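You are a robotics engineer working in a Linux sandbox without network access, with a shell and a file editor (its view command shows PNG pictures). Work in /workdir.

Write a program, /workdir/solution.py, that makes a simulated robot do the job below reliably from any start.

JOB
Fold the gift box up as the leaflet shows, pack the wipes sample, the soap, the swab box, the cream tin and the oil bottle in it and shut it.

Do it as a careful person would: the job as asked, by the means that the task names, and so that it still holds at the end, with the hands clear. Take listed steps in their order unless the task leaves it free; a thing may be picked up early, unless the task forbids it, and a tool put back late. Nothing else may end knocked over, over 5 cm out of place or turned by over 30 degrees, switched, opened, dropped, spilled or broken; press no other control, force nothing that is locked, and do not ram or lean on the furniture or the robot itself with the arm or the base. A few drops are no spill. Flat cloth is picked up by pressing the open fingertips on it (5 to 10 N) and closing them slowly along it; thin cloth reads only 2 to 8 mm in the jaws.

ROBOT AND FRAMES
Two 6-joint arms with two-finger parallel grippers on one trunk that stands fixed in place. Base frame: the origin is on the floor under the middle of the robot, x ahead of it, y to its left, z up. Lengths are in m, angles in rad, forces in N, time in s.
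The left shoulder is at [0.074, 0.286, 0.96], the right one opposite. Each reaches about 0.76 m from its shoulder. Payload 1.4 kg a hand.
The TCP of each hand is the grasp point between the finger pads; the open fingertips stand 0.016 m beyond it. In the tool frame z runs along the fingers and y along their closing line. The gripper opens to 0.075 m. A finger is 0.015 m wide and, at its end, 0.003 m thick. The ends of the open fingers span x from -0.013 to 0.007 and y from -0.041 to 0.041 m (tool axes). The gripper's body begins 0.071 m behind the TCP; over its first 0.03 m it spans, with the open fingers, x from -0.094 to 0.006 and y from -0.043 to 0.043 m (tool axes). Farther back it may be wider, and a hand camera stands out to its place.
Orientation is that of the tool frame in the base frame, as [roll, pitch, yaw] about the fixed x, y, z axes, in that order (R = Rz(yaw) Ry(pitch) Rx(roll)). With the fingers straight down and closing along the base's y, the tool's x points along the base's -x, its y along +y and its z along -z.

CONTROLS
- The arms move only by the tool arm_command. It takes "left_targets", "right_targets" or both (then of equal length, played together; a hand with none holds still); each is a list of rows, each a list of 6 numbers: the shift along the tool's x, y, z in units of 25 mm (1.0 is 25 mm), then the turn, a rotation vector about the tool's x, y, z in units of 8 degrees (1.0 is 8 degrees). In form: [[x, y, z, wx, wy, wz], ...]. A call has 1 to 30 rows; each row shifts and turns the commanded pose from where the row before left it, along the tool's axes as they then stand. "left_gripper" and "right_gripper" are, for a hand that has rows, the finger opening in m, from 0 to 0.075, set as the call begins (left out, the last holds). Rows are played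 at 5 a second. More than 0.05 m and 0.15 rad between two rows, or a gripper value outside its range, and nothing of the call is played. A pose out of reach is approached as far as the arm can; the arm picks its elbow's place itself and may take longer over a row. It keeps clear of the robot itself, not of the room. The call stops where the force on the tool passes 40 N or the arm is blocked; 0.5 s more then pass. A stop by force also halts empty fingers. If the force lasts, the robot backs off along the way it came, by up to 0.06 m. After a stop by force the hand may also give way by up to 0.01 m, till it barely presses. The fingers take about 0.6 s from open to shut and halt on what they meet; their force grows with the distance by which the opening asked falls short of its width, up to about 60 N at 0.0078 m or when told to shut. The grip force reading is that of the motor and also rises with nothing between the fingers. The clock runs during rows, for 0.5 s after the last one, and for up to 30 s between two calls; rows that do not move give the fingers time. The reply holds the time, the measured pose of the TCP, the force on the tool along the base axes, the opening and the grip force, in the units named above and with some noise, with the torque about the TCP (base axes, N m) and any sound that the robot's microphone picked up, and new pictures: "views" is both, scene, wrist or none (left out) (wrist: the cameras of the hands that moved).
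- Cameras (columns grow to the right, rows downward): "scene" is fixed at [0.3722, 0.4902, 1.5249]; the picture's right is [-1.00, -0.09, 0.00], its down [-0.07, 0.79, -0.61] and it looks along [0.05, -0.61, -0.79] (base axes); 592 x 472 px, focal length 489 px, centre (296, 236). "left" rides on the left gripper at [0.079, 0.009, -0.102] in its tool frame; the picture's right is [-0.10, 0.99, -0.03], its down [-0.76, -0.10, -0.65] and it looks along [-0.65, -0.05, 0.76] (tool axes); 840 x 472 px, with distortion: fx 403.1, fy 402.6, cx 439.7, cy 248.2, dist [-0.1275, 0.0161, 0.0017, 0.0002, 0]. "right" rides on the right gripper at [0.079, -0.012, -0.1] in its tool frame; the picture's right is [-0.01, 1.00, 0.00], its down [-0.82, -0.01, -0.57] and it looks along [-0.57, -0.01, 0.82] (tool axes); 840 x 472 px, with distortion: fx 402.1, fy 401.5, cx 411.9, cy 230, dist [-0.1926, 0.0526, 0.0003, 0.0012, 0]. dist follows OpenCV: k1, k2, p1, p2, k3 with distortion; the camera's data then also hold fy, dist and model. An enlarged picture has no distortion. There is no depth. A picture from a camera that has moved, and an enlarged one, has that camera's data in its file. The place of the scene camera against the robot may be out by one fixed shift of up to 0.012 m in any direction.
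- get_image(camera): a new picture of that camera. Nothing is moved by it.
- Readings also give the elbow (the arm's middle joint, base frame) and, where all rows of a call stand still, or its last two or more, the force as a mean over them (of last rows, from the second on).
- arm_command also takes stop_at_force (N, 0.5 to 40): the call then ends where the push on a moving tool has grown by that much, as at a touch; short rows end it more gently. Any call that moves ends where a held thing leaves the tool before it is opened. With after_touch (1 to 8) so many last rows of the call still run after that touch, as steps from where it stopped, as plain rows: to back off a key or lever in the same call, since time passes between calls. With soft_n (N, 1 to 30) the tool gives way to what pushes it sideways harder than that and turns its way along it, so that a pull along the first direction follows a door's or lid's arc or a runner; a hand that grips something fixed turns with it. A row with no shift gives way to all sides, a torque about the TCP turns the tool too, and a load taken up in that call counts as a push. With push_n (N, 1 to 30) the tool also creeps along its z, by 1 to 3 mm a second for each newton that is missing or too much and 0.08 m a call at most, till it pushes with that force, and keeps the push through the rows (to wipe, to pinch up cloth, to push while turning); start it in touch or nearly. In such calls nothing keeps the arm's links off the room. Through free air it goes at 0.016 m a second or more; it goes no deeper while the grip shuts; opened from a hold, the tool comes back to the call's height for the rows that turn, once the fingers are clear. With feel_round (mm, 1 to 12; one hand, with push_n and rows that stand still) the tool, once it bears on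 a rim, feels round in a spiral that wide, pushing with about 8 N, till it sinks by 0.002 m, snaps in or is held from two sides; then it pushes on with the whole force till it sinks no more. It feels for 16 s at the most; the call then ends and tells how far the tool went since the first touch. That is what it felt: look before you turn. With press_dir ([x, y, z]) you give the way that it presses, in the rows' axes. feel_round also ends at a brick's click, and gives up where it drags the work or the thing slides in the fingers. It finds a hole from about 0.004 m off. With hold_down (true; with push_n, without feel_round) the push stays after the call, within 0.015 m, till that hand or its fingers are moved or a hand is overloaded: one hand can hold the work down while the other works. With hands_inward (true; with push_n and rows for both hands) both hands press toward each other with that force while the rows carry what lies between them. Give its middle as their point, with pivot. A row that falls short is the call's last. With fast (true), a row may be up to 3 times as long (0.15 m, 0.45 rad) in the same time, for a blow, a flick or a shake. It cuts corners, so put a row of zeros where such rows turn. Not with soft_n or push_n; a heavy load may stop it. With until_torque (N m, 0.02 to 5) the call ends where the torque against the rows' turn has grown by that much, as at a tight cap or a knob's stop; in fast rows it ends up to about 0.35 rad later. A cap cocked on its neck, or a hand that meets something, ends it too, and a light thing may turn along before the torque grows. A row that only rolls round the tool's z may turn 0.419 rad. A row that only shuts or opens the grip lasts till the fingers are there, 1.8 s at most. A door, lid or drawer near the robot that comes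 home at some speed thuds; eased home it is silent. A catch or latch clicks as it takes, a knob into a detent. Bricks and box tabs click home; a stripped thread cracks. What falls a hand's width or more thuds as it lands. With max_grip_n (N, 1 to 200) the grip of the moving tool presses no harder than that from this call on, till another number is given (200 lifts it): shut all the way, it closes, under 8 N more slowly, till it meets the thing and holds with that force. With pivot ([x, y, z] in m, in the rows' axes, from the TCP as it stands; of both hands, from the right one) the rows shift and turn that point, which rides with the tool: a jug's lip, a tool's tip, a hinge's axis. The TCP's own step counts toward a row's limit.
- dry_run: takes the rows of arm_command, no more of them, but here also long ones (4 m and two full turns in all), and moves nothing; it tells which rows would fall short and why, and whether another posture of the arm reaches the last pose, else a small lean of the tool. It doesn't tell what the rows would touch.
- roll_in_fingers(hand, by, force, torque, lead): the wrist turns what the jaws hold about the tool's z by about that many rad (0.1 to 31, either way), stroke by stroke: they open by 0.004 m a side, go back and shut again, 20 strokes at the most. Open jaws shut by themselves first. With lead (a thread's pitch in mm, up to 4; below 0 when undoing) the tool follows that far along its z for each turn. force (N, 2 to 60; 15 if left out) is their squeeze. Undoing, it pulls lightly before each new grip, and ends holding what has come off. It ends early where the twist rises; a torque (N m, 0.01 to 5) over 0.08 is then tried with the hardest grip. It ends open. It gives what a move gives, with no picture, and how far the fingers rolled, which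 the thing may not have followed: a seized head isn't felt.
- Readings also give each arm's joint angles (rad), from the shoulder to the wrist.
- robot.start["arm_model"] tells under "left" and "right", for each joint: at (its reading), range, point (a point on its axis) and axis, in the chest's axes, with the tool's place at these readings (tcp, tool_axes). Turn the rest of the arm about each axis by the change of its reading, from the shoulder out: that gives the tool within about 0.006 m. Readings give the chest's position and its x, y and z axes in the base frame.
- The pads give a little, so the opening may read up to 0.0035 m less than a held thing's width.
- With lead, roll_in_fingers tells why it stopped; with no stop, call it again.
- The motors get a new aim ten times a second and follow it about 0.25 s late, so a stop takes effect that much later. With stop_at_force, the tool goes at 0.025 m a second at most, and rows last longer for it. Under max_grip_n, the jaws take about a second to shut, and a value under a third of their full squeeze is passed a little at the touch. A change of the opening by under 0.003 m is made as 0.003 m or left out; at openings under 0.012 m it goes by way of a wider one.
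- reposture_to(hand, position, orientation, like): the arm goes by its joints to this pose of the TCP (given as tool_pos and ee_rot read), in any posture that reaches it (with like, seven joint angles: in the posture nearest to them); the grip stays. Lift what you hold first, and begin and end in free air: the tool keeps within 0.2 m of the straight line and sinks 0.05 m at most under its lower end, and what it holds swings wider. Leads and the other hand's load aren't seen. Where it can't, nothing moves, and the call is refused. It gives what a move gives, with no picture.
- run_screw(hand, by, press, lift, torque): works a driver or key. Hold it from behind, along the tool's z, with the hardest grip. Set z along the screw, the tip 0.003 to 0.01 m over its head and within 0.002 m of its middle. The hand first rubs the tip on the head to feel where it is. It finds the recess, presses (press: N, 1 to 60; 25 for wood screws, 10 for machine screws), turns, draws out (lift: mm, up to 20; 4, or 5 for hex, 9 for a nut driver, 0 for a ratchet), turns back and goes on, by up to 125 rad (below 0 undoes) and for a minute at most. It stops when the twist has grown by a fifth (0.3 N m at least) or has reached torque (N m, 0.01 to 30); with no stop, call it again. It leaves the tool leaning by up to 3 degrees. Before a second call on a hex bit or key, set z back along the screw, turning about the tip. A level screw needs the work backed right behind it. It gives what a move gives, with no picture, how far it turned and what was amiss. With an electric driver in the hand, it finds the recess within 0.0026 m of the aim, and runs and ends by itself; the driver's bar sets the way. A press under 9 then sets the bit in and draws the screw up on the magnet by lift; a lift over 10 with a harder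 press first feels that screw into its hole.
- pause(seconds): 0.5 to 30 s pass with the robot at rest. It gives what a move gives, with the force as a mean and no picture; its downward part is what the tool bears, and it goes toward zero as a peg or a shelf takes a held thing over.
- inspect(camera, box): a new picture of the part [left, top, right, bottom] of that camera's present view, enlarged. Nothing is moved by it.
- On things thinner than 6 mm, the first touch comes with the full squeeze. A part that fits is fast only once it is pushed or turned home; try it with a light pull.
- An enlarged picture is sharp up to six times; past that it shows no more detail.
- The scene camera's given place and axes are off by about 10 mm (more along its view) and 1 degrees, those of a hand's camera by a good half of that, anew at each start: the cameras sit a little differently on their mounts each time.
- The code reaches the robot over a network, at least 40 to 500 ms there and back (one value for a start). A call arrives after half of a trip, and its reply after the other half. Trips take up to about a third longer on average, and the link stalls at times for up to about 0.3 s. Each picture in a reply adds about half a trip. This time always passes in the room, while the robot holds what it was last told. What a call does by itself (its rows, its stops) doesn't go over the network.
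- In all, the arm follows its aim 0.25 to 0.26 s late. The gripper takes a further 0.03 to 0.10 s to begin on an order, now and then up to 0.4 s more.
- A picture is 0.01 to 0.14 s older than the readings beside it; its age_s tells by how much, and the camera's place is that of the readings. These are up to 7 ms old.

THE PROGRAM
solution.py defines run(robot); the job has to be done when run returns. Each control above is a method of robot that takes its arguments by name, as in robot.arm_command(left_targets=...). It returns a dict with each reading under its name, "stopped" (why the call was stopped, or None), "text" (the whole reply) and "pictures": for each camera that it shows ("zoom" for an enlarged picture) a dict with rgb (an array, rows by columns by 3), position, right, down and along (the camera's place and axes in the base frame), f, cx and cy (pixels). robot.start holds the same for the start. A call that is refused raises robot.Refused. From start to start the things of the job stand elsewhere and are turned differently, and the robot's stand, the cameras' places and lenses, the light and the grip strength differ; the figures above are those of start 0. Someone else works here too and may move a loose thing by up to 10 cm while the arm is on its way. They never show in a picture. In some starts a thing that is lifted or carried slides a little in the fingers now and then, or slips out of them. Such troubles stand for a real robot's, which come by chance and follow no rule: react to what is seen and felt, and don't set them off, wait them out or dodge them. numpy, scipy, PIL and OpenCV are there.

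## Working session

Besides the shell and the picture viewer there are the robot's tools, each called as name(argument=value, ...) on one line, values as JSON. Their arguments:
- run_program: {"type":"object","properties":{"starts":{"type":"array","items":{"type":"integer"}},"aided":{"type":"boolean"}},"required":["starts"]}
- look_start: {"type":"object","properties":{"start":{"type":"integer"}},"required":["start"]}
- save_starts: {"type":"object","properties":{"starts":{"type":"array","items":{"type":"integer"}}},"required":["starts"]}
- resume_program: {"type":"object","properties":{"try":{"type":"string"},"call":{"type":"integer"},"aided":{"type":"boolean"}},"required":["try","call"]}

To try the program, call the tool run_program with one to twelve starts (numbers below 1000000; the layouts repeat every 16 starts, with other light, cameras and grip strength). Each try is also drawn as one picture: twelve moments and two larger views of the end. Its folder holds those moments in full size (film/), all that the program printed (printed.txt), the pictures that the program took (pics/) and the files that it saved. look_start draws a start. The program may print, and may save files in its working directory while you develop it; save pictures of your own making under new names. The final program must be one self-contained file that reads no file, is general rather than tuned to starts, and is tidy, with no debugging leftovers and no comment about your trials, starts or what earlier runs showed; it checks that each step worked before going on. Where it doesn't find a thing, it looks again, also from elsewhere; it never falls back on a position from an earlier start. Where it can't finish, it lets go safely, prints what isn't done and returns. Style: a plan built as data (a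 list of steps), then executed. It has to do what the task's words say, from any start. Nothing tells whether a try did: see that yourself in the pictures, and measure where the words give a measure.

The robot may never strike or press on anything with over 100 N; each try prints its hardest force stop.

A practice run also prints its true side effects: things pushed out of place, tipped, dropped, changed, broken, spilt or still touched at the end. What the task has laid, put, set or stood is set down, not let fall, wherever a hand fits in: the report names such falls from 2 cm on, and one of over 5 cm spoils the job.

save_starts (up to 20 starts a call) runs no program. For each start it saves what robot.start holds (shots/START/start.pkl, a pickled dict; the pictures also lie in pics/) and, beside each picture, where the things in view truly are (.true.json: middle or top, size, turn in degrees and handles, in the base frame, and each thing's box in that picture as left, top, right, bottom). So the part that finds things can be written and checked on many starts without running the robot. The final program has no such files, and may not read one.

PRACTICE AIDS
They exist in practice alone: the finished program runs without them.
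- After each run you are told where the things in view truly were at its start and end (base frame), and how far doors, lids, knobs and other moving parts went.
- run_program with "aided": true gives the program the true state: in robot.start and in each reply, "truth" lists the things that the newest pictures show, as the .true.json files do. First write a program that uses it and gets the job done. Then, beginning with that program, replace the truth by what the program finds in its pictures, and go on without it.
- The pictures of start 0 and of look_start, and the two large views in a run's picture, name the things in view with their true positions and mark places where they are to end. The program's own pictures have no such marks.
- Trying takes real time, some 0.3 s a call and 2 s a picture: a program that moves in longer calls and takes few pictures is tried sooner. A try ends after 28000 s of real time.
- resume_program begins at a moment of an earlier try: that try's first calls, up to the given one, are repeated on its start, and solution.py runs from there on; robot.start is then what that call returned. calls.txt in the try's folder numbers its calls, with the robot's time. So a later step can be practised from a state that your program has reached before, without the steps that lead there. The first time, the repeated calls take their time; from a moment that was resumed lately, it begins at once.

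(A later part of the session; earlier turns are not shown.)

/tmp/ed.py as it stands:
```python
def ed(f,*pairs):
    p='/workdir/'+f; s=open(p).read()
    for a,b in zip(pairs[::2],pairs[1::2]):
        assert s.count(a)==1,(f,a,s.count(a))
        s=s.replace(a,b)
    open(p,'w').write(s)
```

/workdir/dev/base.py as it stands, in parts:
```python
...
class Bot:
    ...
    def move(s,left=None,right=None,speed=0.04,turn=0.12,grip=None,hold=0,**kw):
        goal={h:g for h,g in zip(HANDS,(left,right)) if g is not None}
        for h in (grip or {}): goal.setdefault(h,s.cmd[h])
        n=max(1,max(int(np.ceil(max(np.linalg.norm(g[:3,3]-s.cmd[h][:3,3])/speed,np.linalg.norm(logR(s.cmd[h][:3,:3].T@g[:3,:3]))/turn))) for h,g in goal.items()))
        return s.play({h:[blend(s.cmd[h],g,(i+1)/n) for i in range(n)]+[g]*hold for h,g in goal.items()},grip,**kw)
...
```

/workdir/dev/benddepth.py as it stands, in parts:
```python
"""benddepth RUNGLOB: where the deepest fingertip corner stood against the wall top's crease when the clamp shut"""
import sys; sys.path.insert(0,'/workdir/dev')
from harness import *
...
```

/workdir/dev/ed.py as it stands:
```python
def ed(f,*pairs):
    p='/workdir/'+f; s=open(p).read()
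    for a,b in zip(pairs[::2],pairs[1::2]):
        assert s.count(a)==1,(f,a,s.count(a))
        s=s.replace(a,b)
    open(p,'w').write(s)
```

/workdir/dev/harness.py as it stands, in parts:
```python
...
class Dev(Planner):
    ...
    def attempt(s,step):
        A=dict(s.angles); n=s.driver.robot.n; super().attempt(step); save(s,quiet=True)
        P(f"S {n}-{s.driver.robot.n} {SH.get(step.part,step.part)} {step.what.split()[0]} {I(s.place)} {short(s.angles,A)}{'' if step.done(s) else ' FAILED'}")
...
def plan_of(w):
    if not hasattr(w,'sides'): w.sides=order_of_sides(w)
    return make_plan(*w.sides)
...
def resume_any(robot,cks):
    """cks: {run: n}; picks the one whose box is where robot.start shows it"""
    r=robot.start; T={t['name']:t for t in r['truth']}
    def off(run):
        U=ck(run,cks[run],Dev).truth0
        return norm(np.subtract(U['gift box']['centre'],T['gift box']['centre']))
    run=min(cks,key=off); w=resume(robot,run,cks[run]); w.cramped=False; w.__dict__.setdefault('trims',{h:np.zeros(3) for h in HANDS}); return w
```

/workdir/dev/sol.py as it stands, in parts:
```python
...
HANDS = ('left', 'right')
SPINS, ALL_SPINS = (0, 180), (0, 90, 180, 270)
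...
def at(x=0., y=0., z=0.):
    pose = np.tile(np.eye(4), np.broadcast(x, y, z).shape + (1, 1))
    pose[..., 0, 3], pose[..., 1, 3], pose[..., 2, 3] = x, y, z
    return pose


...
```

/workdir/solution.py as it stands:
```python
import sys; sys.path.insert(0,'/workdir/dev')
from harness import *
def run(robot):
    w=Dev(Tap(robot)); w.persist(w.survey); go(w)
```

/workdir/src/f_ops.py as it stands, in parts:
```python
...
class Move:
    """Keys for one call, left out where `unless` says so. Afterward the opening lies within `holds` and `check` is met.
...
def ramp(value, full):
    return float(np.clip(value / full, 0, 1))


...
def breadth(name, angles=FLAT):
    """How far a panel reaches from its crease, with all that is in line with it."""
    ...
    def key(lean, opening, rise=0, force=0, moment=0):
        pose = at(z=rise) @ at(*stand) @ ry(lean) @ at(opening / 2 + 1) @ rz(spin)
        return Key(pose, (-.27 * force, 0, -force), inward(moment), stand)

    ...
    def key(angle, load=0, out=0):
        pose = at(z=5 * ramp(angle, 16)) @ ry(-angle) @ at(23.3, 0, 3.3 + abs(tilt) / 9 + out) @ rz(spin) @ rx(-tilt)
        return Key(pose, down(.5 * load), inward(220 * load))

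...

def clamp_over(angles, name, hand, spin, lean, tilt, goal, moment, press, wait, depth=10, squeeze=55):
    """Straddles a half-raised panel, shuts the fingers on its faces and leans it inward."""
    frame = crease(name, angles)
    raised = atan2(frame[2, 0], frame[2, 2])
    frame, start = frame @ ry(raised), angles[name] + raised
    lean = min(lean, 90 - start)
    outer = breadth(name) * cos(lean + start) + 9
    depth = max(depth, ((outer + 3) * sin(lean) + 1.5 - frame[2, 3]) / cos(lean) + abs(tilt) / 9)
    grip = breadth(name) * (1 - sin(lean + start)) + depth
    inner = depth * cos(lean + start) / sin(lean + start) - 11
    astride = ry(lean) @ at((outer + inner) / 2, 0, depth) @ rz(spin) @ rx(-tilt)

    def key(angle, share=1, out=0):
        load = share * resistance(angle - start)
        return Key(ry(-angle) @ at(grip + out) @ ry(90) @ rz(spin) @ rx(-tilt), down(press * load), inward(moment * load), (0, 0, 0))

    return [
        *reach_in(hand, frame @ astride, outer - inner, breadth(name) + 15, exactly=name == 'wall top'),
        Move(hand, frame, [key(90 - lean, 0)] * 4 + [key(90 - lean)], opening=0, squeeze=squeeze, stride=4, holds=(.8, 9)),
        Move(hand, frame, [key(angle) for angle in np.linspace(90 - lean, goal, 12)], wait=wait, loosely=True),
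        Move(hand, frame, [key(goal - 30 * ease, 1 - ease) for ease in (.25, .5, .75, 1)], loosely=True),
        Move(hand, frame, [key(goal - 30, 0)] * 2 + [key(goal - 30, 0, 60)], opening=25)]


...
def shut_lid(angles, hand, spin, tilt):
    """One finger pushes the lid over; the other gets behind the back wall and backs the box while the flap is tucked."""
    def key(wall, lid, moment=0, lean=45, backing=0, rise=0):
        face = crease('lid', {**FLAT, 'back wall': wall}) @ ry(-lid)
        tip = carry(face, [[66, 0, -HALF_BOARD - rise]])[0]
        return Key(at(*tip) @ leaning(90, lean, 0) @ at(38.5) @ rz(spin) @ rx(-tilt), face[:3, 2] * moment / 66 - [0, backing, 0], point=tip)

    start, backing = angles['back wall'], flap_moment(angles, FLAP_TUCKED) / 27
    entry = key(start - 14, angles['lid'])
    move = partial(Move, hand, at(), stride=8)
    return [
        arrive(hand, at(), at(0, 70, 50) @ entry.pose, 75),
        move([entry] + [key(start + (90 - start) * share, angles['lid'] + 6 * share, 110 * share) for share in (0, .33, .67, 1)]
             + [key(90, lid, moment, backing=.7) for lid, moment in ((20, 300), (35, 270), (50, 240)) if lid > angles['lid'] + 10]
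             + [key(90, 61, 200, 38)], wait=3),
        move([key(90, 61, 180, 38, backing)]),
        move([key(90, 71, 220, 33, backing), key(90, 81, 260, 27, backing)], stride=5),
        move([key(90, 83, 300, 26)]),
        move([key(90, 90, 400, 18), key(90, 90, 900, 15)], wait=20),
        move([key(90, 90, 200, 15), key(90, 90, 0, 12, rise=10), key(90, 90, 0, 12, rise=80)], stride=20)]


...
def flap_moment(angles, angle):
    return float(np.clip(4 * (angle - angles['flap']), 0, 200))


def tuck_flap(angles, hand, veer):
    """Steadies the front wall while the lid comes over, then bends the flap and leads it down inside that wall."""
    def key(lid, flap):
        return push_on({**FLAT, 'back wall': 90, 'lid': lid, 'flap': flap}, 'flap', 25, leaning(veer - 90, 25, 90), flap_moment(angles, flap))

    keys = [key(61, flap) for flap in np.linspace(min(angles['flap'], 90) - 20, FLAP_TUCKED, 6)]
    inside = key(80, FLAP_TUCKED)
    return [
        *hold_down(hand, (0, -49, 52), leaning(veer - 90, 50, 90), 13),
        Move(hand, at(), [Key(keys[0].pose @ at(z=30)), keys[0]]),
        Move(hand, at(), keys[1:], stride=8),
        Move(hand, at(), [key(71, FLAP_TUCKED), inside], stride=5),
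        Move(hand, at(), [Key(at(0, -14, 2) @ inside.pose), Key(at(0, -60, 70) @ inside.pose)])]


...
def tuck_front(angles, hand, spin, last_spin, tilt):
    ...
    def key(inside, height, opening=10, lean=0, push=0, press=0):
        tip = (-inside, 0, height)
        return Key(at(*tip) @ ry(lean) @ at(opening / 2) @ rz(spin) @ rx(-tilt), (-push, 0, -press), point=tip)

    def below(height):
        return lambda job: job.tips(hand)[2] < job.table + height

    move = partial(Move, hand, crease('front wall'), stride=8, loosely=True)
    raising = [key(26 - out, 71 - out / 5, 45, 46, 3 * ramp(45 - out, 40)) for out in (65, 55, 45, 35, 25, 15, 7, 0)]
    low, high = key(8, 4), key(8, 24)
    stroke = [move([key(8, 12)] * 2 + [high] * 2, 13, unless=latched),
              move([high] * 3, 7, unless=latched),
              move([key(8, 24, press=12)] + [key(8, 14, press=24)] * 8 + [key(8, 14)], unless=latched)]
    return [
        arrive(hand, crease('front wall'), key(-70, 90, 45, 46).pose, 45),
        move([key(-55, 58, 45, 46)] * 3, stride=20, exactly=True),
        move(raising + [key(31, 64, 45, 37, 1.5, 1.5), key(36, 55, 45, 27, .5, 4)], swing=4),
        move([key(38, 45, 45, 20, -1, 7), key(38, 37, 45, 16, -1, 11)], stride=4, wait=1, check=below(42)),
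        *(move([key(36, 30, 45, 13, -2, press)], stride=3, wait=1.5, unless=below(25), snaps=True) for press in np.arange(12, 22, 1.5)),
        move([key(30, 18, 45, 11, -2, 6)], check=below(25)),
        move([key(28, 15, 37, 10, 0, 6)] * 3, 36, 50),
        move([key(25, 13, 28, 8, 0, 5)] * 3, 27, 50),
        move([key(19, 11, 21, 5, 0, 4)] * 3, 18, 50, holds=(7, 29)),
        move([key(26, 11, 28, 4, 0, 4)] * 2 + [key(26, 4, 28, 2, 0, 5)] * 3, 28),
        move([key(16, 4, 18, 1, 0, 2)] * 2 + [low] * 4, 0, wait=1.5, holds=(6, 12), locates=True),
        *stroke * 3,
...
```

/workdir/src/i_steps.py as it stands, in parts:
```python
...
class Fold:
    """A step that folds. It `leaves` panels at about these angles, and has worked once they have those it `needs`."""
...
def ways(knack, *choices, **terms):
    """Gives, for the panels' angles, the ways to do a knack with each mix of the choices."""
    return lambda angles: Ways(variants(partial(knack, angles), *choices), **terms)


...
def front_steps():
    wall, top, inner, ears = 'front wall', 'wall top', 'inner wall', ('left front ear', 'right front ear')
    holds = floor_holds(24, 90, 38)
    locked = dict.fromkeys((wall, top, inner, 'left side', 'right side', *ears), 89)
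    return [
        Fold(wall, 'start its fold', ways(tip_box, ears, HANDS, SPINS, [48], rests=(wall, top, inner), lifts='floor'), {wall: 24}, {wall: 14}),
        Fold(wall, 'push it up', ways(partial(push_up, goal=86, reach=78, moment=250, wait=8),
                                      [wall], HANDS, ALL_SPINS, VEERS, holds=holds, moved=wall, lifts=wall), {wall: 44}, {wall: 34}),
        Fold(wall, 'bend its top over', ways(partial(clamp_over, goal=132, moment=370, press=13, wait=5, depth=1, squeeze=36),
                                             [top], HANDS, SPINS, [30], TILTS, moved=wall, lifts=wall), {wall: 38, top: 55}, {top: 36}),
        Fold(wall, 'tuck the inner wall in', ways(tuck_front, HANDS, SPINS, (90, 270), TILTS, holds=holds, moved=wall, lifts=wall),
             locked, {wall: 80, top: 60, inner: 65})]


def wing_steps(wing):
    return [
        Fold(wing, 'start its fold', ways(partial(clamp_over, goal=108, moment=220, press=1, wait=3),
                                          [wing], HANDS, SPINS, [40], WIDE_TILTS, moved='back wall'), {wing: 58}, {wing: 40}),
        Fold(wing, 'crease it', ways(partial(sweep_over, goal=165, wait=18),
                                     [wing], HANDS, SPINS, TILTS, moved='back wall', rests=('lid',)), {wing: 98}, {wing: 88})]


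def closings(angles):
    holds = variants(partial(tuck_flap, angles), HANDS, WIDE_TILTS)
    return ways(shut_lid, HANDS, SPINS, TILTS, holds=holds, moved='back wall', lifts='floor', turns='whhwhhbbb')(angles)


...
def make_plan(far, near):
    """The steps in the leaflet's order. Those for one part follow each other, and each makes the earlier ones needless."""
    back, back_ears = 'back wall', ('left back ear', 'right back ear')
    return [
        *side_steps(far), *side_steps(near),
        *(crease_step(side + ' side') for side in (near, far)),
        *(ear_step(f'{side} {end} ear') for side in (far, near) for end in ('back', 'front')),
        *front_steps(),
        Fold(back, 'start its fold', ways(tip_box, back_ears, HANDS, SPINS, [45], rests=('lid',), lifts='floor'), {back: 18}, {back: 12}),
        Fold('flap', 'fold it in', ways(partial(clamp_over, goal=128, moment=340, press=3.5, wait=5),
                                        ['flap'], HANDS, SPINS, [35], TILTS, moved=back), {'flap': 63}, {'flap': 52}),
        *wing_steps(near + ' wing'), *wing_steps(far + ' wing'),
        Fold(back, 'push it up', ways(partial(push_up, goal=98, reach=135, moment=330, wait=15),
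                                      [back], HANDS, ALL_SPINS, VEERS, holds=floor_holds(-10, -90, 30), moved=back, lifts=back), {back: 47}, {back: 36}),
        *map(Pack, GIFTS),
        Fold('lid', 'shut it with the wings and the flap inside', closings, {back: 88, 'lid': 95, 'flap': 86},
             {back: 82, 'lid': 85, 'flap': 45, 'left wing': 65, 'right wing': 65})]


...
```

```bash
cd /workdir && dev/step '078_start16' 'lid shut' 22 1 | cut -c1-120;  dev/step '078_start28' 'wing.*FAILED|[lr]w .*FAILED' 9 3 | cut -c1-150; dev/step '078_start26' '(soap|ct|cream).*FAILED' 12 3 | cut -c1-200
```

```text
078_start16
 way left [0,257,81] z [0,7,7] y [-10,0,0] q [4,5,65,-1,-41,-35]
 hover [-2.8 0.7 -0.1]
 817 2 r d[-3,-3,-3] 1deg F[0,0,-14] o0.0 g46
 819 3 l d[1,-1,3] 1deg F[0,-1,-3] o74.9 g0 bw=91 lid=58
 820 4 r d[-1,0,-3] 0deg F[0,-1,0] o0.0 g46
 821 5 r d[2,-1,5] 1deg F[0,0,0] o0.0 g46
 822 6 l d[0,-3,3] 0deg F[0,-6,-2] o75.1 g1 lid=60 flap=139
 822 6 r d[-4,14,-2] 2deg F[-1,5,1] o0.0 g47
 823 7 l d[0,-5,11] 2deg F[0,-8,-5] o74.9 g0 lid=70 flap=132 [417,-45,740,30,0]
 823 7 r d[-3,11,9] 2deg F[0,7,2] o0.0 g46
 824 8 l d[5,-11,10] 3deg F[0,-2,-8] o75.1 g1 bw=88 lid=74 flap=93 [424,-52,740,30,0]
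 824 8 r d[-1,2,-4] 1deg F[1,-1,1] o0.0 g46
 828 9 l d[4,-7,15] 3deg F[0,-3,-19] o75.1 g0 flap=94
 829 10 l d[-2,3,-5] 1deg F[1,-1,0] o74.9 g0 bw=70 lid=50 flap=75 [435,-73,740,30,0]
 look 835 2 0.68 UNSURE err [2,1,0] wt=5 iw=-4
 look 841 4 0.64 UNSURE err [1,1,0] wt=5 iw=-4
S 809-841 lid shut [437,-80,29] bw=52 lid=41 flap=76 FAILED
078_start28
 way left [0,0,6] z [2,0,10] y [10,0,-2] q [-36,59,-26,47,9,-51]
 570 0 l d[2,-2,4] 0deg F[0,0,-1] o61.6 g0
 571 1 l d[0,-1,1] 0deg F[1,0,0] o39.8 g6
 572 2 l d[-4,0,-7] 1deg F[0,0,1] o39.8 g6
 way left [0,0,6] z [2,0,10] y [10,0,-2] q [24,64,-37,54,11,-62]
 heard thud
T trouble: a move ended early (stopped in row 7 (left hand): the held thing left the tool; the commanded pose is now the measured one)
 look 581 2 0.87 err [0,0,0] wt=6 iw=-7
S 551-581 rw start [287,147,-45] FAILED
078_start28
 way left [10,0,57] z [2,0,10] y [10,0,-2] q [-37,53,-28,55,9,-52]
 gift soap [549,94,-144] true [547,95,35] 0 [0.746, 0.766]
T trouble: the soap is not where it was
 look 598 2 0.89 err [2,0,0] wt=6 iw=-7
S 581-598 rw start [289,147,-45] FAILED
078_start28
 652 4 r d[0,-4,-5] 0deg F[0,0,0] o30.1 g0 wt=85
 look 658 2 0.88 err [0,-1,0] wt=7 iw=-7
 way left [-150,180,12] z [-6,2,8] y [-2,-10,1] q [35,40,24,35,-37,12]
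 hover [0.2 1.7 0.2]
 664 1 l d[-3,1,1] 0deg F[0,0,-1] o23.2 g0
 667 2 l d[-9,2,-18] 0deg F[0,-1,0] o0.0 g40 bw=7 [291,133,747,-55,0]
T trouble: a move ended early (stopped in row 4 (left hand): the held thing left the tool; the commanded pose is now the measured one)
 look 675 2 0.88 err [0,3,0] wt=7 iw=-7
S 643-675 lw start [283,138,-54] FAILED
078_start26
 way right [19,0,56] z [4,0,9] y [9,0,-4] q [6,17,35,40,21,-86]
 gift soap [349,-222,-90] true [349,-222,-89] 0 [0.745, 0.765]
 way right [0,0,7] z [4,0,9] y [9,0,-4] q [9,25,38,27,21,-82]
 912 0 r d[1,-1,2] 0deg F[0,0,0] o61.8 g0
 913 1 r d[1,0,1] 0deg F[0,0,-1] o39.7 g11
 914 2 r d[-1,-2,-2] 1deg F[-1,-1,2] o39.7 g11
 way right [-11,-23,10] z [-4,0,9] y [-9,0,-4] q [48,36,16,34,-21,65]
T trouble: a move ended early (stopped in row 5 (right hand): the held thing left the tool; the commanded pose is now the measured one)
 look 923 2 0.83 err [3,1,0] wt=4 iw=-4 lid=4
S 908-923 soap pack [351,0,-20] FAILED
078_start26
 way right [0,-19,56] z [0,-4,9] y [0,-9,-4] q [8,-1,56,36,21,-83]
 gift cream tin [259,-223,0] true [258,-223,-75] 0 [0.745, 0.763]
 way right [0,0,7] z [0,-4,9] y [0,-9,-4] q [14,10,60,18,21,-78]
 961 0 r d[1,-1,1] 0deg F[0,0,0] o69.9 g0
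 962 1 r d[0,0,0] 0deg F[0,0,0] o47.0 g10
 963 2 r d[-1,0,-1] 0deg F[0,1,0] o47.0 g10
 way right [72,27,10] z [0,-4,9] y [0,-9,-4] q [36,47,-3,31,11,-33]
 heard thud
T trouble: a move ended early (stopped in row 8 (right hand): the held thing left the tool; the commanded pose is now the measured one)
 look 976 2 0.87 err [3,1,0] wt=4 iw=-4 lid=4
S 957-976 cream tin pack [350,-3,-20] FAILED
078_start26
 way right [0,-19,56] z [0,-4,9] y [0,-9,-4] q [8,-1,56,35,21,-83]
 gift cream tin [242,-65,0] true [240,-64,-131] 180 [0.745, 0.763]
T trouble: the cream tin is not where it was
 look 1005 2 0.87 err [2,0,0] iw=-4 lid=4
S 976-1005 cream tin pack [350,-3,-20] FAILED
```

```bash
cd /workdir && dev/step '078_start*' 'lid shut' 22 2 '^ \d+ [36789] [lr] d.*(lid=|flap=|o0.0 g\d+$)|^S' | cut -c1-110; dev/step '078_start28' 'lw start' 9 2 | tail -9 | cut -c1-120
```

```text
078_start16
 819 3 l d[1,-1,3] 1deg F[0,-1,-3] o74.9 g0 bw=91 lid=58
 822 6 l d[0,-3,3] 0deg F[0,-6,-2] o75.1 g1 lid=60 flap=139
 822 6 r d[-4,14,-2] 2deg F[-1,5,1] o0.0 g47
 823 7 l d[0,-5,11] 2deg F[0,-8,-5] o74.9 g0 lid=70 flap=132 [417,-45,740,30,0]
 823 7 r d[-3,11,9] 2deg F[0,7,2] o0.0 g46
 824 8 l d[5,-11,10] 3deg F[0,-2,-8] o75.1 g1 bw=88 lid=74 flap=93 [424,-52,740,30,0]
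 824 8 r d[-1,2,-4] 1deg F[1,-1,1] o0.0 g46
 828 9 l d[4,-7,15] 3deg F[0,-3,-19] o75.1 g0 flap=94
S 809-841 lid shut [437,-80,29] bw=52 lid=41 flap=76 FAILED
078_start16
 849 3 l d[0,1,0] 0deg F[0,-2,-2] o74.9 g0 bw=89 lid=62
 852 6 l d[-1,0,-2] 1deg F[0,-4,-3] o75.1 g1 bw=84 lid=71 flap=112 lbe=92 rbe=91
 852 6 r d[-1,5,0] 1deg F[0,6,0] o0.0 g42
 853 7 l d[-1,-2,8] 1deg F[1,-6,-5] o74.9 g0 bw=90 lid=74 flap=128
 853 7 r d[-1,9,7] 2deg F[1,4,-2] o0.0 g42
 854 8 l d[3,-7,1] 2deg F[0,2,-4] o75.1 g1 bw=86 lid=85 flap=92 lbe=89 rbe=89 [443,-82,740,30,0]
 854 8 r d[1,1,0] 0deg F[2,-2,0] o0.0 g43
 858 9 l d[1,1,-7] 0deg F[0,-1,-14] o75.1 g1 bw=88 lid=95 flap=85 rbe=90 [441,-80,740,30,0]
S 841-871 lid shut [444,-87,29] fw=90 bw=87 lid=96 flap=63
078_start18
 861 3 r d[2,0,3] 1deg F[-1,-2,-3] o75.0 g0 bw=91 lid=59
 864 6 r d[6,-3,2] 2deg F[-1,-7,-2] o75.0 g0 bw=89 lid=63 flap=129
 864 6 l d[3,11,-1] 2deg F[0,7,-1] o0.0 g41
 865 7 r d[5,-6,11] 2deg F[-1,-7,-5] o75.0 g0 lid=73 flap=131 [446,165,749,157,0]
 865 7 l d[1,11,11] 2deg F[-1,5,1] o0.0 g42
 866 8 r d[-1,-10,7] 3deg F[0,-1,-4] o75.0 g0 bw=86 lid=80 flap=92 lbe=89 rbe=89 [452,175,749,155,0]
 866 8 l d[-2,2,2] 0deg F[-1,-2,0] o0.0 g42
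 870 9 r d[1,0,-6] 1deg F[0,-1,-14] o75.0 g0 bw=88 lid=95 flap=85 lbe=91 rbe=90 [449,171,749,155,0]
S 836-877 lid shut [454,180,157] bw=88 lid=95 flap=86
078_start21
 885 3 r d[2,-1,2] 1deg F[0,-1,-3] o75.0 g0 bw=91 lid=58
 888 6 r d[3,-6,1] 1deg F[-2,-8,-2] o75.0 g0 bw=89 lid=62 flap=118 [363,107,738,-169,0]
 888 6 l d[-2,3,6] 1deg F[0,8,-1] o0.0 g44
 889 7 r d[3,-4,8] 1deg F[-3,-7,-6] o75.0 g0 bw=86 lid=79 flap=124 lbe=89 rbe=89
 889 7 l d[-2,9,10] 2deg F[1,7,-1] o0.0 g44
 890 8 r d[2,-7,5] 2deg F[0,1,-4] o75.0 g0 lid=81 flap=92 [362,115,738,-168,0]
 890 8 l d[1,1,-2] 0deg F[1,1,0] o0.0 g44
 894 9 r d[8,1,-7] 2deg F[0,0,-13] o75.0 g0 bw=87 lid=96 flap=84 [362,105,738,-169,0]
S 860-901 lid shut [352,107,-169] bw=87 lid=97 flap=86
078_start23
 886 3 l d[1,-4,4] 1deg F[0,1,-4] o9.2 g22 lid=-0 [419,80,740,36,0]
 907 3 l d[-2,2,5] 1deg F[0,-1,-3] o74.7 g0 bw=91 lid=56
 910 6 l d[1,-4,5] 1deg F[-1,-6,-3] o74.7 g0 lid=58 flap=145 [421,79,740,35,0]
 910 6 r d[-9,20,-7] 3deg F[1,8,-1] o0.0 g43
 911 7 l d[1,-4,13] 2deg F[0,-7,-6] o74.7 g0 lid=69 flap=135
 911 7 r d[-8,16,9] 3deg F[2,6,2] o0.0 g43
 912 8 l d[3,-4,7] 2deg F[0,0,-4] o75.1 g1 bw=86 lid=80 flap=92 lbe=89 rbe=89 [430,72,740,35,0]
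 912 8 r d[-30,12,-59] 9deg F[2,-1,0] o0.0 g43
 916 9 l d[-1,5,-5] 1deg F[0,0,-12] o75.1 g1 bw=87 lid=96 flap=84 [423,78,740,36,0]
S 880-923 lid shut [419,77,37] bw=87 lid=97
078_start24
 963 3 l d[-1,0,1] 1deg F[0,-3,-4] o75.0 g0 bw=91 lid=59
 966 6 l d[-4,-5,-1] 1deg F[-1,-9,-4] o75.0 g0 bw=84 lid=71 flap=100 lbe=89 rbe=89 [372,53,748,-10,0]
 966 6 r d[0,-1,7] 1deg F[0,10,-2] o0.0 g41
 967 7 l d[-4,-4,1] 1deg F[1,-6,-5] o75.0 g1 bw=86 lid=85 flap=106 [372,56,748,-10,0]
 967 7 r d[0,-1,12] 1deg F[-1,10,-2] o0.0 g42
 968 8 l d[-3,-2,-1] 1deg F[1,2,-4] o75.0 g1 lid=88 flap=90 rw=95 [372,54,748,-10,0]
 968 8 r d[1,1,-2] 0deg F[-2,-1,0] o0.0 g41
 972 9 l d[-4,-2,-5] 2deg F[0,0,-13] o75.0 g0 lid=96 flap=84
S 953-979 lid shut [382,53,-10] bw=88 lid=96
078_start26
 1063 3 l d[-2,1,1] 1deg F[1,-3,-4] o75.1 g0 bw=91 lid=58
 1066 6 l d[-3,-5,0] 1deg F[-1,-7,-3] o75.1 g0 bw=84 lid=70 flap=107 lbe=89 rbe=89 [339,-16,746,-21,0]
 1066 6 r d[0,1,7] 1deg F[0,11,-2] o0.0 g41
 1067 7 l d[-3,-3,3] 1deg F[0,-8,-4] o75.1 g0 bw=86 lid=84 flap=116 [341,-11,746,-21,0]
 1067 7 r d[0,3,11] 1deg F[0,11,-1] o0.0 g41
 1068 8 l d[-3,0,-1] 1deg F[1,2,-3] o75.1 g0 lid=87 flap=90 lw=94 [340,-13,746,-20,0]
 1068 8 r d[-1,0,-3] 0deg F[1,0,0] o0.0 g40
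 1072 9 l d[-6,-1,-6] 1deg F[0,0,-14] o75.1 g0 bw=87 lid=96 flap=84
S 1055-1079 lid shut [342,-5,-20] bw=88 lid=96 flap=88
078_start28
 938 3 r d[3,-1,1] 1deg F[0,-1,-3] o75.0 g1 bw=91 lid=59
 941 6 r d[6,-5,0] 1deg F[-1,-9,-4] o75.0 g0 bw=84 lid=69 flap=111 rbe=92 [352,117,747,-155,0]
 941 6 l d[0,1,4] 1deg F[1,9,-1] o0.0 g39
 942 7 r d[6,-5,6] 1deg F[-1,-6,-4] o75.0 g0 bw=86 lid=80 flap=127 rbe=89
 942 7 l d[-3,6,10] 2deg F[-1,8,0] o0.0 g39
 943 8 r d[5,-5,-4] 1deg F[-2,1,-3] o75.0 g0 lid=88 flap=90 lbe=89 [350,122,747,-155,0]
 943 8 l d[2,-2,-2] 0deg F[0,-1,1] o0.0 g39
 947 9 r d[8,-2,-7] 2deg F[0,0,-14] o75.0 g0 bw=87 lid=96 flap=84 rw=96
S 913-954 lid shut [342,127,-155] fw=88 bw=88 lid=90 flap=89 rw=103
S 643-675 lw start [283,138,-54] FAILED
078_start28
 way left [-146,180,12] z [-6,-1,8] y [0,-10,-1] q [35,29,41,10,-39,2]
 hover [-0.1 -0.6 -0.2]
 681 1 l d[-1,3,2] 0deg F[0,-1,0] o28.1 g0
 682 2 l d[-4,0,-4] 1deg F[0,-1,0] o0.0 g41 bw=9 [284,115,747,-61,0]
T trouble: the fingers do not hold what they should
 look 690 2 0.88 err [1,1,0] wt=7 iw=-7
S 675-690 lw start [277,118,-61] lid=3 FAILED
```

```bash
cd /workdir && grep -h "^S.* \(bw\|flap\|lw\|rw\) " runs/078_start28/out.txt runs/078_start23/out.txt runs/078_start16/out.txt | cut -c1-100; dev/step '078_start*' '[lr]w start' 9 9 '^ \d+ [12] [lr].* o([0-3]\.\d|2[2-9]\.\d) g(0|[3-6]\d)|^S|way.*,180,' | cut -c1-100 | head -90
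```

```text
S 521-536 bw start [320,191,-15] wt=92 bw=18
S 536-551 flap fold [318,186,-15] flap=64
S 551-581 rw start [287,147,-45]  FAILED
S 581-598 rw start [289,147,-45]  FAILED
S 598-614 rw start [287,139,-43] bw=19 rw=57
S 614-643 rw crease [283,140,-43] bw=3 rw=98
S 643-675 lw start [283,138,-54]  FAILED
S 675-690 lw start [277,118,-61] lid=3 FAILED
S 690-706 lw start [267,118,-64] lw=58
S 706-731 lw crease [265,115,-64] lw=95
S 731-786 bw push [287,231,-133] bw=40
S 524-556 bw start [532,168,163] bw=17
S 556-590 flap fold [554,171,144] flap=63 rs=92
S 590-606 rw start [560,174,145] rw=49
S 606-631 rw crease [563,172,145] rw=97
S 631-662 lw start [529,178,125] lw=59
S 662-687 lw crease [528,179,125] lw=102
S 687-746 bw push [530,178,124] bw=46
S 507-524 bw start [466,42,-33] bw=17
S 524-556 flap fold [470,24,-12] flap=66
S 556-570 lw start [465,19,-14] lw=57
S 570-614 lw crease [467,18,6] flap=51 lw=96
S 614-643 rw start [451,-6,47] rw=59
S 643-674 rw crease [450,-6,47] rw=96
S 674-698 bw push [451,-9,48] bw=46 flap=65
078_start16
 561 2 l d[-1,3,-1] 1deg F[-2,0,2] o2.0 g60 lw=49 [450,22,751,-15,7]
S 556-570 lw start [465,19,-14] lw=57
078_start16
 634 2 l d[-1,1,-3] 0deg F[0,-1,0] o2.0 g60 rw=50 [459,7,748,50,6]
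S 614-643 rw start [451,-6,47] rw=59
078_start18
 622 2 r d[0,3,-5] 1deg F[0,1,0] o2.0 g57 lw=49 [482,239,757,117,5]
S 600-631 lw start [471,252,121] lw=58
078_start18
 663 2 l d[1,-1,-2] 0deg F[-1,1,0] o2.1 g57 lbe=94 rw=49 [475,263,760,123,6]
S 656-672 rw start [475,258,123] rw=58
078_start21
 604 2 l d[0,2,-2] 0deg F[0,-1,-1] o2.2 g58 lw=49 [348,191,748,-25,6]
S 581-613 lw start [351,194,-23] lw=58
078_start21
 659 2 r d[2,-2,-6] 1deg F[0,-1,0] o1.9 g58 bw=14 rw=50 [277,126,744,-38,4]
S 636-668 rw start [263,140,-40] rw=59
078_start23
 597 2 l d[1,3,-1] 1deg F[0,0,-1] o2.2 g56 lbe=93 rw=48 [561,180,750,146,5]
S 590-606 rw start [560,174,145] rw=49
078_start23
 653 2 r d[-1,3,-3] 0deg F[0,1,0] o1.9 g56 lw=50 [547,169,747,122,5]
S 631-662 lw start [529,178,125] lw=59
078_start24
 678 2 l d[-2,1,-1] 1deg F[1,-1,1] o2.0 g58 lw=50 [397,104,756,-14,5]
S 660-687 lw start [420,106,-12] lw=57
078_start24
 732 2 r d[3,-1,-5] 1deg F[0,-1,-1] o2.0 g58 rw=49 [365,86,759,-57,8]
S 712-741 rw start [369,98,-59] rw=55
078_start26
 759 2 l d[-2,1,-2] 1deg F[1,0,2] o2.2 g53 lw=50 [396,72,756,-16,6]
S 741-768 lw start [410,86,-14] lw=58
078_start26
 815 2 r d[1,-1,-8] 1deg F[0,-2,0] o1.9 g53 lid=1 rw=50 [346,29,759,-49,11]
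S 793-830 rw start [348,52,-51] rw=60
078_start28
S 551-581 rw start [287,147,-45] FAILED
078_start28
S 581-598 rw start [289,147,-45] FAILED
078_start28
 605 2 r d[4,0,-5] 1deg F[-1,1,-1] o2.0 g56 lbe=93 rw=49 [295,110,764,-38,10]
S 598-614 rw start [287,139,-43] bw=19 rw=57
078_start28
 way left [-150,180,12] z [-6,2,8] y [-2,-10,1] q [35,40,24,35,-37,12]
 664 1 l d[-3,1,1] 0deg F[0,0,-1] o23.2 g0
 667 2 l d[-9,2,-18] 0deg F[0,-1,0] o0.0 g40 bw=7 [291,133,747,-55,0]
S 643-675 lw start [283,138,-54] FAILED
078_start28
 way left [-146,180,12] z [-6,-1,8] y [0,-10,-1] q [35,29,41,10,-39,2]
 681 1 l d[-1,3,2] 0deg F[0,-1,0] o28.1 g0
 682 2 l d[-4,0,-4] 1deg F[0,-1,0] o0.0 g41 bw=9 [284,115,747,-61,0]
S 675-690 lw start [277,118,-61] lid=3 FAILED
078_start28
 way left [-138,180,15] z [-6,-1,8] y [0,-10,-2] q [27,28,43,5,-38,-1]
 697 2 l d[0,6,0] 1deg F[-1,-1,-1] o2.0 g56 lw=48 [266,125,759,-66,7]
S 690-706 lw start [267,118,-64] lw=58
```

```bash
cd /workdir
python - <<'E'
import sys; sys.path.insert(0,'dev')
from ed import ed
ed('src/f_ops.py',
"moment, press, wait, depth=10, squeeze=55):","moment, press, wait, depth=10, squeeze=55, exactly=False):",
"breadth(name) + 15, exactly=name == 'wall top'),","breadth(name) + 15, exactly),",
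"[key(90 - lean, 0)] * 4 + [key(90 - lean)]","[key(90 - lean, 0)] * (9 if exactly else 4) + [key(90 - lean)]",
"""    raising = [key(26 - out, 71 - out / 5, 45, 46, 3 * ramp(45 - out, 40)) for out in (65, 55, 45, 35, 25, 15, 7, 0)]
""","""    wide = 45 if angles['wall top'] + angles['inner wall'] < 85 else 60
    raising = [key(wide - 19 - out, 71 - out / 5, wide, 46, 3 * ramp(45 - out, 40)) for out in range(wide + 20, wide // 2 - 23, -5)]
""",
"""key(-70, 90, 45, 46).pose, 45),
        move([key(-55, 58, 45, 46)] * 3, stride=20, exactly=True),
        move(raising + [key(31, 64, 45, 37, 1.5, 1.5), key(36, 55, 45, 27, .5, 4)], swing=4),
""","""key(-70, 90, wide, 46).pose, wide),
        move([key(-55, 58, wide, 46)] * 3, stride=20, exactly=True),
        move(raising),
        move([key(31, 64, 45, 37, 1.5, 1.5), key(36, 55, 45, 27, .5, 4)], 45, swing=4),
""")
ed('src/f_ops.py',"""    raising = [key(wide - 19 - out, 71 - out / 5, wide, 46, 3 * ramp(45 - out, 40)) for out in range(wide + 20, wide // 2 - 23, -5)]
""","""    raising = [key(26 - out, 71 - out / 5, wide, 46, 3 * ramp(45 - out, 40)) for out in (65, 55, 45, 35, 25, 15, 7, 0)]
""")
ed('src/i_steps.py',"depth=1, squeeze=36)","depth=1, squeeze=36, exactly=True)")
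E
dev/build
cat > dev/pinch.py <<'E'
import sys; sys.path.insert(0,'/workdir/dev')
from harness import *
old=sol.tuck_front
def tuck(angles,hand,spin,last,tilt):
    m=old(angles,hand,spin,last,tilt); i=[k for k,x in enumerate(m) if x.locates][0]
    up,hold=m[i+1],m[i+2]
    def g(o,sq=200,n=6): x=replace(hold,keys=hold.keys[:1]*n,opening=o,squeeze=sq); return x
    ex=[up,g(13)]
    for o,sq in ((7,200),(8,200),(8.5,200),(9,200),(9.5,200),(10,200),(7,10),(7,16),(0,6),(0,10),(0,14),(4,14)):
        ex+=[g(o,sq),g(None,sq,10),g(14,200,3)]
    ex+=[g(0),g(7),g(None,200,10),g(0),g(0,14),g(None,14,10),g(0),g(10),g(None)]
    return m[:i+1]+ex+m[i+10:i+11]
def run(robot):
    sol.tuck_front=tuck
    w=resume_any(robot,{'078_start27':487})
    w.attempt(plan_of(w)[15])
E
cp dev/pinch.py solution.py
```

```text
(no output)
```

resume_program(try="078_start27", call=487, aided=true)

```text
start 27: the program ran to its end; ended at 1289 s after 86 calls; force stops 0; side effects: none; picture: runs/079_start27/film.png
truly, at the start (base frame, m): gift box middle [0.465, 0.118, 0.74], turned 4.0 degrees; wipes sample middle [0.37, -0.156, 0.749], turned -147.0 degrees; gift box inside top [0.465, 0.12, 0.741], turned 4.0 degrees; soap middle [0.539, -0.197, 0.748], turned 61.0 degrees; swab box middle [0.269, -0.135, 0.747], turned -178.0 degrees; cream tin middle [0.5, -0.087, 0.747], turned 157.0 degrees; oil bottle middle [0.271, 0.061, 0.747], turned -46.0 degrees; gift box left side middle [0.322, 0.107, 0.74], turned to -0.0 degrees (shut 90.0, open 0.0); gift box left front ear middle [0.329, 0.018, 0.74], turned to -0.0 degrees (shut 90.0, open 0.0); gift box left back ear middle [0.315, 0.193, 0.74], turned to 0.0 degrees (shut 90.0, open 0.0); gift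 box front wall middle [0.472, 0.031, 0.74], turned to -0.1 degrees (shut 90.0, open 0.0); gift box back wall middle [0.459, 0.204, 0.74], turned to -0.0 degrees (shut 90.0, open 0.0); gift box left lid wing middle [0.319, 0.278, 0.74], turned to 0.0 degrees (shut 90.0, open 0.0); gift box wall top middle [0.474, 0.006, 0.74], turned to 0.0 degrees (shut 90.0, open 0.0); gift box inner wall middle [0.476, -0.02, 0.74], turned to 0.0 degrees (shut 90.0, open 0.0); gift box lid middle [0.452, 0.286, 0.74], turned to 0.1 degrees (shut 90.0, open 0.0)
truly, at the end (base frame, m): gift box middle [0.397, 0.151, 0.74], turned -7.0 degrees; wipes sample middle [0.37, -0.156, 0.749], turned -147.0 degrees; gift box inside top [0.397, 0.153, 0.741], turned -7.0 degrees; soap middle [0.539, -0.197, 0.748], turned 61.0 degrees; swab box middle [0.269, -0.135, 0.747], turned -178.0 degrees; cream tin middle [0.5, -0.087, 0.747], turned 157.0 degrees; oil bottle middle [0.283, -0.211, 0.747], turned 15.0 degrees; gift box left front ear middle [0.295, 0.101, 0.765], turned to 86.1 degrees (shut 90.0, open 0.0); gift box left side middle [0.274, 0.166, 0.762], turned to 84.4 degrees (shut 90.0, open 0.0); gift box right back ear middle [0.502, 0.199, 0.765], turned to 90.7 degrees (shut 90.0, open 0.0); gift box inner wall middle [0.389, 0.084, 0.787], turned to 61.1 degrees (shut 90.0, open 0.0); gift box left back ear middle [0.307, 0.222, 0.765], turned to 92.1 degrees (shut 90.0, open 0.0); gift box wall top middle [0.386, 0.062, 0.779], turned to 53.0 degrees (shut 90.0, open 0.0); gift box right side middle [0.52, 0.136, 0.762], turned to 84.4 degrees (shut 90.0, open 0.0); gift box right lid wing middle [0.551, 0.304, 0.74], turned to 0.5 degrees (shut 90.0, open 0.0); gift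 box front wall middle [0.388, 0.074, 0.758], turned to 53.0 degrees (shut 90.0, open 0.0)
truly, parts that move: gift box left side turns from 90 (shut) to 0 (open) degrees: -0 at the start, -0.1 to 132.4 on the way, 84.4 at the end; gift box left front ear turns from 90 (shut) to 0 (open) degrees: -0 at the start, -0 to 151.3 on the way, 86.1 at the end; gift box left back ear turns from 90 (shut) to 0 (open) degrees: 0 at the start, -0.3 to 154.6 on the way, 92.1 at the end; gift box front wall turns from 90 (shut) to 0 (open) degrees: -0.1 at the start, -4 to 90.1 on the way, 53 at the end; gift box back wall turns from 90 (shut) to 0 (open) degrees: -0 at the start, -0.5 to 1.1 on the way, 0 at the end; gift box left lid wing turns from 90 (shut) to 0 (open) degrees: 0 at the start, 0 to 0.1 on the way, 0.1 at the end; gift box wall top turns from 90 (shut) to 0 (open) degrees: 0 at the start, 0 to 96.8 on the way, 53 at the end; gift box inner wall turns from 90 (shut) to 0 (open) degrees: 0 at the start, 0 to 111.1 on the way, 61.1 at the end
```

```bash
cd /workdir; cut -c1-110 runs/079_start27/out.txt | sed 's/ d\[.*deg//' | tail -n +10 | head -75
```

```text
  505 9 r F[0,0,-18] o45.2 g2 wt=89 iw=23 lfe=98 rfe=98
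  506 10 r F[0,0,-18] o45.2 g1 wt=95 iw=62 lfe=90 rfe=90
  507 14 r F[1,-2,-3] o45.2 g2 wt=97 iw=60 rs=90
  508 15 r F[1,0,-4] o36.5 g0
  509 16 r F[1,1,-3] o27.4 g2
  510 17 r F[2,4,-2] o23.6 g44 wt=94 iw=65
  511 18 r F[1,0,-5] o28.1 g2 iw=61
  512 19 r F[1,1,1] o8.7 g31 fw=90 wt=70 iw=110 rs=88
  513 20 r F[0,0,0] o12.5 g0 iw=108
  514 21 r F[0,0,0] o12.5 g0
  515 22 r F[0,1,0] o8.7 g31 iw=110
  516 23 r F[1,1,0] o8.7 g31
  517 24 r F[-1,-2,0] o13.7 g0 iw=108
  518 25 r F[-1,0,0] o9.5 g13
  519 26 r F[-1,1,0] o9.5 g13
  520 27 r F[0,0,0] o13.7 g0
  521 28 r F[0,1,0] o8.7 g28 iw=110
  522 29 r F[1,1,0] o8.7 g28
  523 30 r F[0,0,0] o14.4 g3 iw=100
  527 31 r F[0,1,4] o8.4 g42 iw=111 ls=88
  528 32 r F[1,0,4] o8.4 g43
  529 33 r F[-1,0,-1] o12.5 g4 wt=72 iw=101
  533 34 r F[1,1,4] o9.9 g4 wt=70 iw=108
  534 35 r F[0,0,4] o9.9 g4
  535 36 r F[1,1,1] o12.5 g5 wt=72 iw=102
  536 37 r F[0,1,-1] o10.6 g9 wt=70 iw=107
  537 38 r F[0,1,-1] o10.6 g8
  538 39 r F[0,1,0] o14.4 g0
  539 40 r F[1,2,-1] o9.1 g8 iw=110
  540 41 r F[1,1,0] o9.1 g9
  541 42 r F[0,0,-1] o12.9 g7 wt=72 iw=100
  542 43 r F[-1,1,-3] o11.8 g12 wt=71 iw=102
  543 44 r F[0,1,-2] o11.8 g12
  544 45 r F[0,0,0] o12.9 g4 wt=73 iw=99
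  545 46 r F[0,1,0] o12.9 g4
  546 47 r F[0,1,0] o12.9 g3
  547 48 r F[1,1,0] o12.9 g4
  548 49 r F[-1,0,0] o11.8 g7 wt=70 iw=104
  549 50 r F[-1,1,-1] o11.8 g7
  550 51 r F[0,0,0] o14.4 g3 fw=89 wt=75 iw=94
  551 52 r F[0,1,-1] o12.9 g10 iw=97
  552 53 r F[0,1,-1] o12.9 g10
  553 54 r F[0,1,-2] o12.9 g9
  554 55 r F[0,1,-1] o12.9 g9
  555 56 r F[0,1,-1] o12.9 g9
  556 57 r F[0,1,-1] o12.9 g10
  557 58 r F[0,-1,-1] o8.4 g57 fw=90 wt=69 iw=111
  558 59 r F[0,-1,0] o9.1 g14
  559 60 r F[0,-1,0] o9.1 g14
  560 61 r F[0,-1,0] o8.4 g57
  561 62 r F[0,-1,0] o9.1 g14
  562 63 r F[0,-1,0] o9.1 g15
  563 64 r F[0,-1,0] o8.4 g58
  564 65 r F[0,0,-2] o12.2 g16 wt=71 iw=101 lfe=91 rfe=91
  565 66 r F[0,1,-2] o11.8 g15
  566 67 r F[1,3,-1] o17.9 g0 fw=75 wt=53 iw=62 ls=86 lfe=88 rfe=88
  567 68 l F[1,1,0] o0.0 g38
  look 573 2 0.83  err [-1,-2,0] wt=41 iw=-49 rfe=-6
S 487-573 fw tuck [401,152,-7] fw=54 wt=94 iw=12 ls=85 lfe=84 rs=87 rfe=81 FAILED
```

```bash
cd /workdir
python - <<'E'
import sys; sys.path.insert(0,'dev')
from ed import ed
ed('src/f_ops.py',
"""    stroke = [move([key(8, 12)] * 2 + [high] * 2, 13, unless=latched),
              move([high] * 3, 7, unless=latched),
              move([key(8, 24, press=12)] + [key(8, 14, press=24)] * 8 + [key(8, 14)], unless=latched)]
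""","""    stroke = [move([key(8, 12)] * 2 + [key(8, 24, press=-4)] * 2 + [high], 13, unless=latched),
              move([high] * 4, 0, unless=latched),
              move([high] * 2, 6.5, unless=latched),
              move([key(8, 24, press=12)] + [key(8, 14, press=25)] * 8 + [key(8, 14)], unless=latched)]
""",
"return float(np.clip(4 * (angle - angles['flap']), 0, 200))","return float(np.clip(4 * (angle - angles['flap']), 0, 165))",
"""        move([key(90, 71, 220, 33, backing), key(90, 81, 260, 27, backing)], stride=5),
        move([key(90, 83, 300, 26)]),
        move([key(90, 90, 400, 18),""","""        move([key(90, 71, 250, 33, backing), key(90, 81, 400, 27, backing)], stride=5, wait=.6),
        move([key(90, 83, 400, 26)]),
        move([key(90, 90, 450, 18),""",
"""        Move(hand, at(), keys[1:], stride=8),
""","""        Move(hand, at(), keys[1:], stride=8),
        Move(hand, at(), keys[-1:], exactly=True),
""")
ed('src/i_steps.py',"press=13, wait=5,","press=13, wait=10,","'whhwhhbbb'","'whhwhhbhbb'",
"""def wing_steps(wing):
    return [
""","""def lid_step(part):
    return Fold(part, 'start the fold of the back wall, which lifts the lid off the table',
                ways(tip_box, ('left back ear', 'right back ear'), HANDS, SPINS, [45], rests=('lid',), lifts='floor'),
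                {'back wall': 18}, {'back wall': 10})


def wing_steps(wing):
    return [
        lid_step(wing),
""",
"""        Fold(back, 'start its fold', ways(tip_box, back_ears, HANDS, SPINS, [45], rests=('lid',), lifts='floor'), {back: 18}, {back: 12}),
""","""        lid_step('flap'),
""","    back, back_ears = 'back wall', ('left back ear', 'right back ear')\n","    back = 'back wall'\n",
"moved='back wall', rests=('lid',)), {wing: 98}","moved='back wall', rests=('lid',), lifts='floor'), {wing: 98}")
E
dev/build
cat > dev/pinch.py <<'E'
import sys; sys.path.insert(0,'/workdir/dev')
from harness import *
old=sol.tuck_front
def tuck(angles,hand,spin,last,tilt):
    m=old(angles,hand,spin,last,tilt); i=[k for k,x in enumerate(m) if x.locates][0]
    return m[:i]+[replace(m[i-1],opening=50),replace(m[i-5],opening=70),replace(m[3],opening=70)]
def run(robot):
    sol.tuck_front=tuck
    w=resume_any(robot,{'078_start27':487})
    w.attempt(plan_of(w)[15])
    sol.tuck_front=old
    w.attempt(plan_of(w)[15])
E
cp dev/pinch.py solution.py
```

```text
(no output)
```

resume_program(try="078_start27", call=487, aided=true)

```text
start 27: the program ran to its end; ended at 1306 s after 85 calls; force stops 1, the hardest at 50 N; side effects: none; picture: runs/080_start27/film.png
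truly, at the start (base frame, m): gift box middle [0.465, 0.118, 0.74], turned 4.0 degrees; wipes sample middle [0.37, -0.156, 0.749], turned -147.0 degrees; gift box inside top [0.465, 0.12, 0.741], turned 4.0 degrees; soap middle [0.539, -0.197, 0.748], turned 61.0 degrees; swab box middle [0.269, -0.135, 0.747], turned -178.0 degrees; cream tin middle [0.5, -0.087, 0.747], turned 157.0 degrees; oil bottle middle [0.271, 0.061, 0.747], turned -46.0 degrees; gift box left side middle [0.322, 0.107, 0.74], turned to -0.0 degrees (shut 90.0, open 0.0); gift box left front ear middle [0.329, 0.018, 0.74], turned to -0.0 degrees (shut 90.0, open 0.0); gift box left back ear middle [0.315, 0.193, 0.74], turned to 0.0 degrees (shut 90.0, open 0.0); gift box front wall middle [0.472, 0.031, 0.74], turned to -0.1 degrees (shut 90.0, open 0.0); gift box back wall middle [0.459, 0.204, 0.74], turned to -0.0 degrees (shut 90.0, open 0.0); gift box left lid wing middle [0.319, 0.278, 0.74], turned to 0.0 degrees (shut 90.0, open 0.0); gift box wall top middle [0.474, 0.006, 0.74], turned to 0.0 degrees (shut 90.0, open 0.0); gift box inner wall middle [0.476, -0.02, 0.74], turned to 0.0 degrees (shut 90.0, open 0.0); gift box lid middle [0.452, 0.286, 0.74], turned to 0.1 degrees (shut 90.0, open 0.0)
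truly, at the end (base frame, m): gift box middle [0.372, 0.141, 0.74], turned 2.0 degrees; wipes sample middle [0.37, -0.156, 0.749], turned -147.0 degrees; gift box inside top [0.372, 0.143, 0.741], turned 2.0 degrees; soap middle [0.539, -0.197, 0.748], turned 61.0 degrees; swab box middle [0.269, -0.135, 0.747], turned -178.0 degrees; cream tin middle [0.5, -0.087, 0.747], turned 157.0 degrees; oil bottle middle [0.283, -0.211, 0.747], turned 15.0 degrees; gift box wall top middle [0.376, 0.051, 0.779], turned to 51.8 degrees (shut 90.0, open 0.0); gift box lid flap middle [0.363, 0.386, 0.74], turned to 0.1 degrees (shut 90.0, open 0.0); gift box inner wall middle [0.375, 0.073, 0.788], turned to 60.6 degrees (shut 90.0, open 0.0); tub nozzle middle [0.412, 0.508, 0.751], turned -115.0 degrees; gift box right front ear middle [0.471, 0.083, 0.766], turned to 87.0 degrees (shut 90.0, open 0.0); gift box front wall middle [0.375, 0.064, 0.758], turned to 53.3 degrees (shut 90.0, open 0.0); gift box lid middle [0.366, 0.309, 0.74], turned to 0.0 degrees (shut 90.0, open 0.0); gift box right lid wing middle [0.499, 0.317, 0.74], turned to 0.5 degrees (shut 90.0, open 0.0); tub nozzle middle [0.308, 0.524, 0.751], turned -53.0 degrees
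truly, parts that move: gift box left side turns from 90 (shut) to 0 (open) degrees: -0 at the start, -0 to 89.5 on the way, 83 at the end; gift box left front ear turns from 90 (shut) to 0 (open) degrees: -0 at the start, -0 to 106.5 on the way, 86.3 at the end; gift box left back ear turns from 90 (shut) to 0 (open) degrees: 0 at the start, 0 to 92.2 on the way, 92 at the end; gift box front wall turns from 90 (shut) to 0 (open) degrees: -0.1 at the start, -0.1 to 90.7 on the way, 53.3 at the end; gift box back wall turns from 90 (shut) to 0 (open) degrees: -0 at the start, -1.3 to 0.3 on the way, -0 at the end; gift box left lid wing turns from 90 (shut) to 0 (open) degrees: 0 at the start, 0 to 0 on the way, 0 at the end; gift box wall top turns from 90 (shut) to 0 (open) degrees: 0 at the start, 0 to 93 on the way, 51.8 at the end; gift box inner wall turns from 90 (shut) to 0 (open) degrees: 0 at the start, 0 to 110.4 on the way, 60.6 at the end
```

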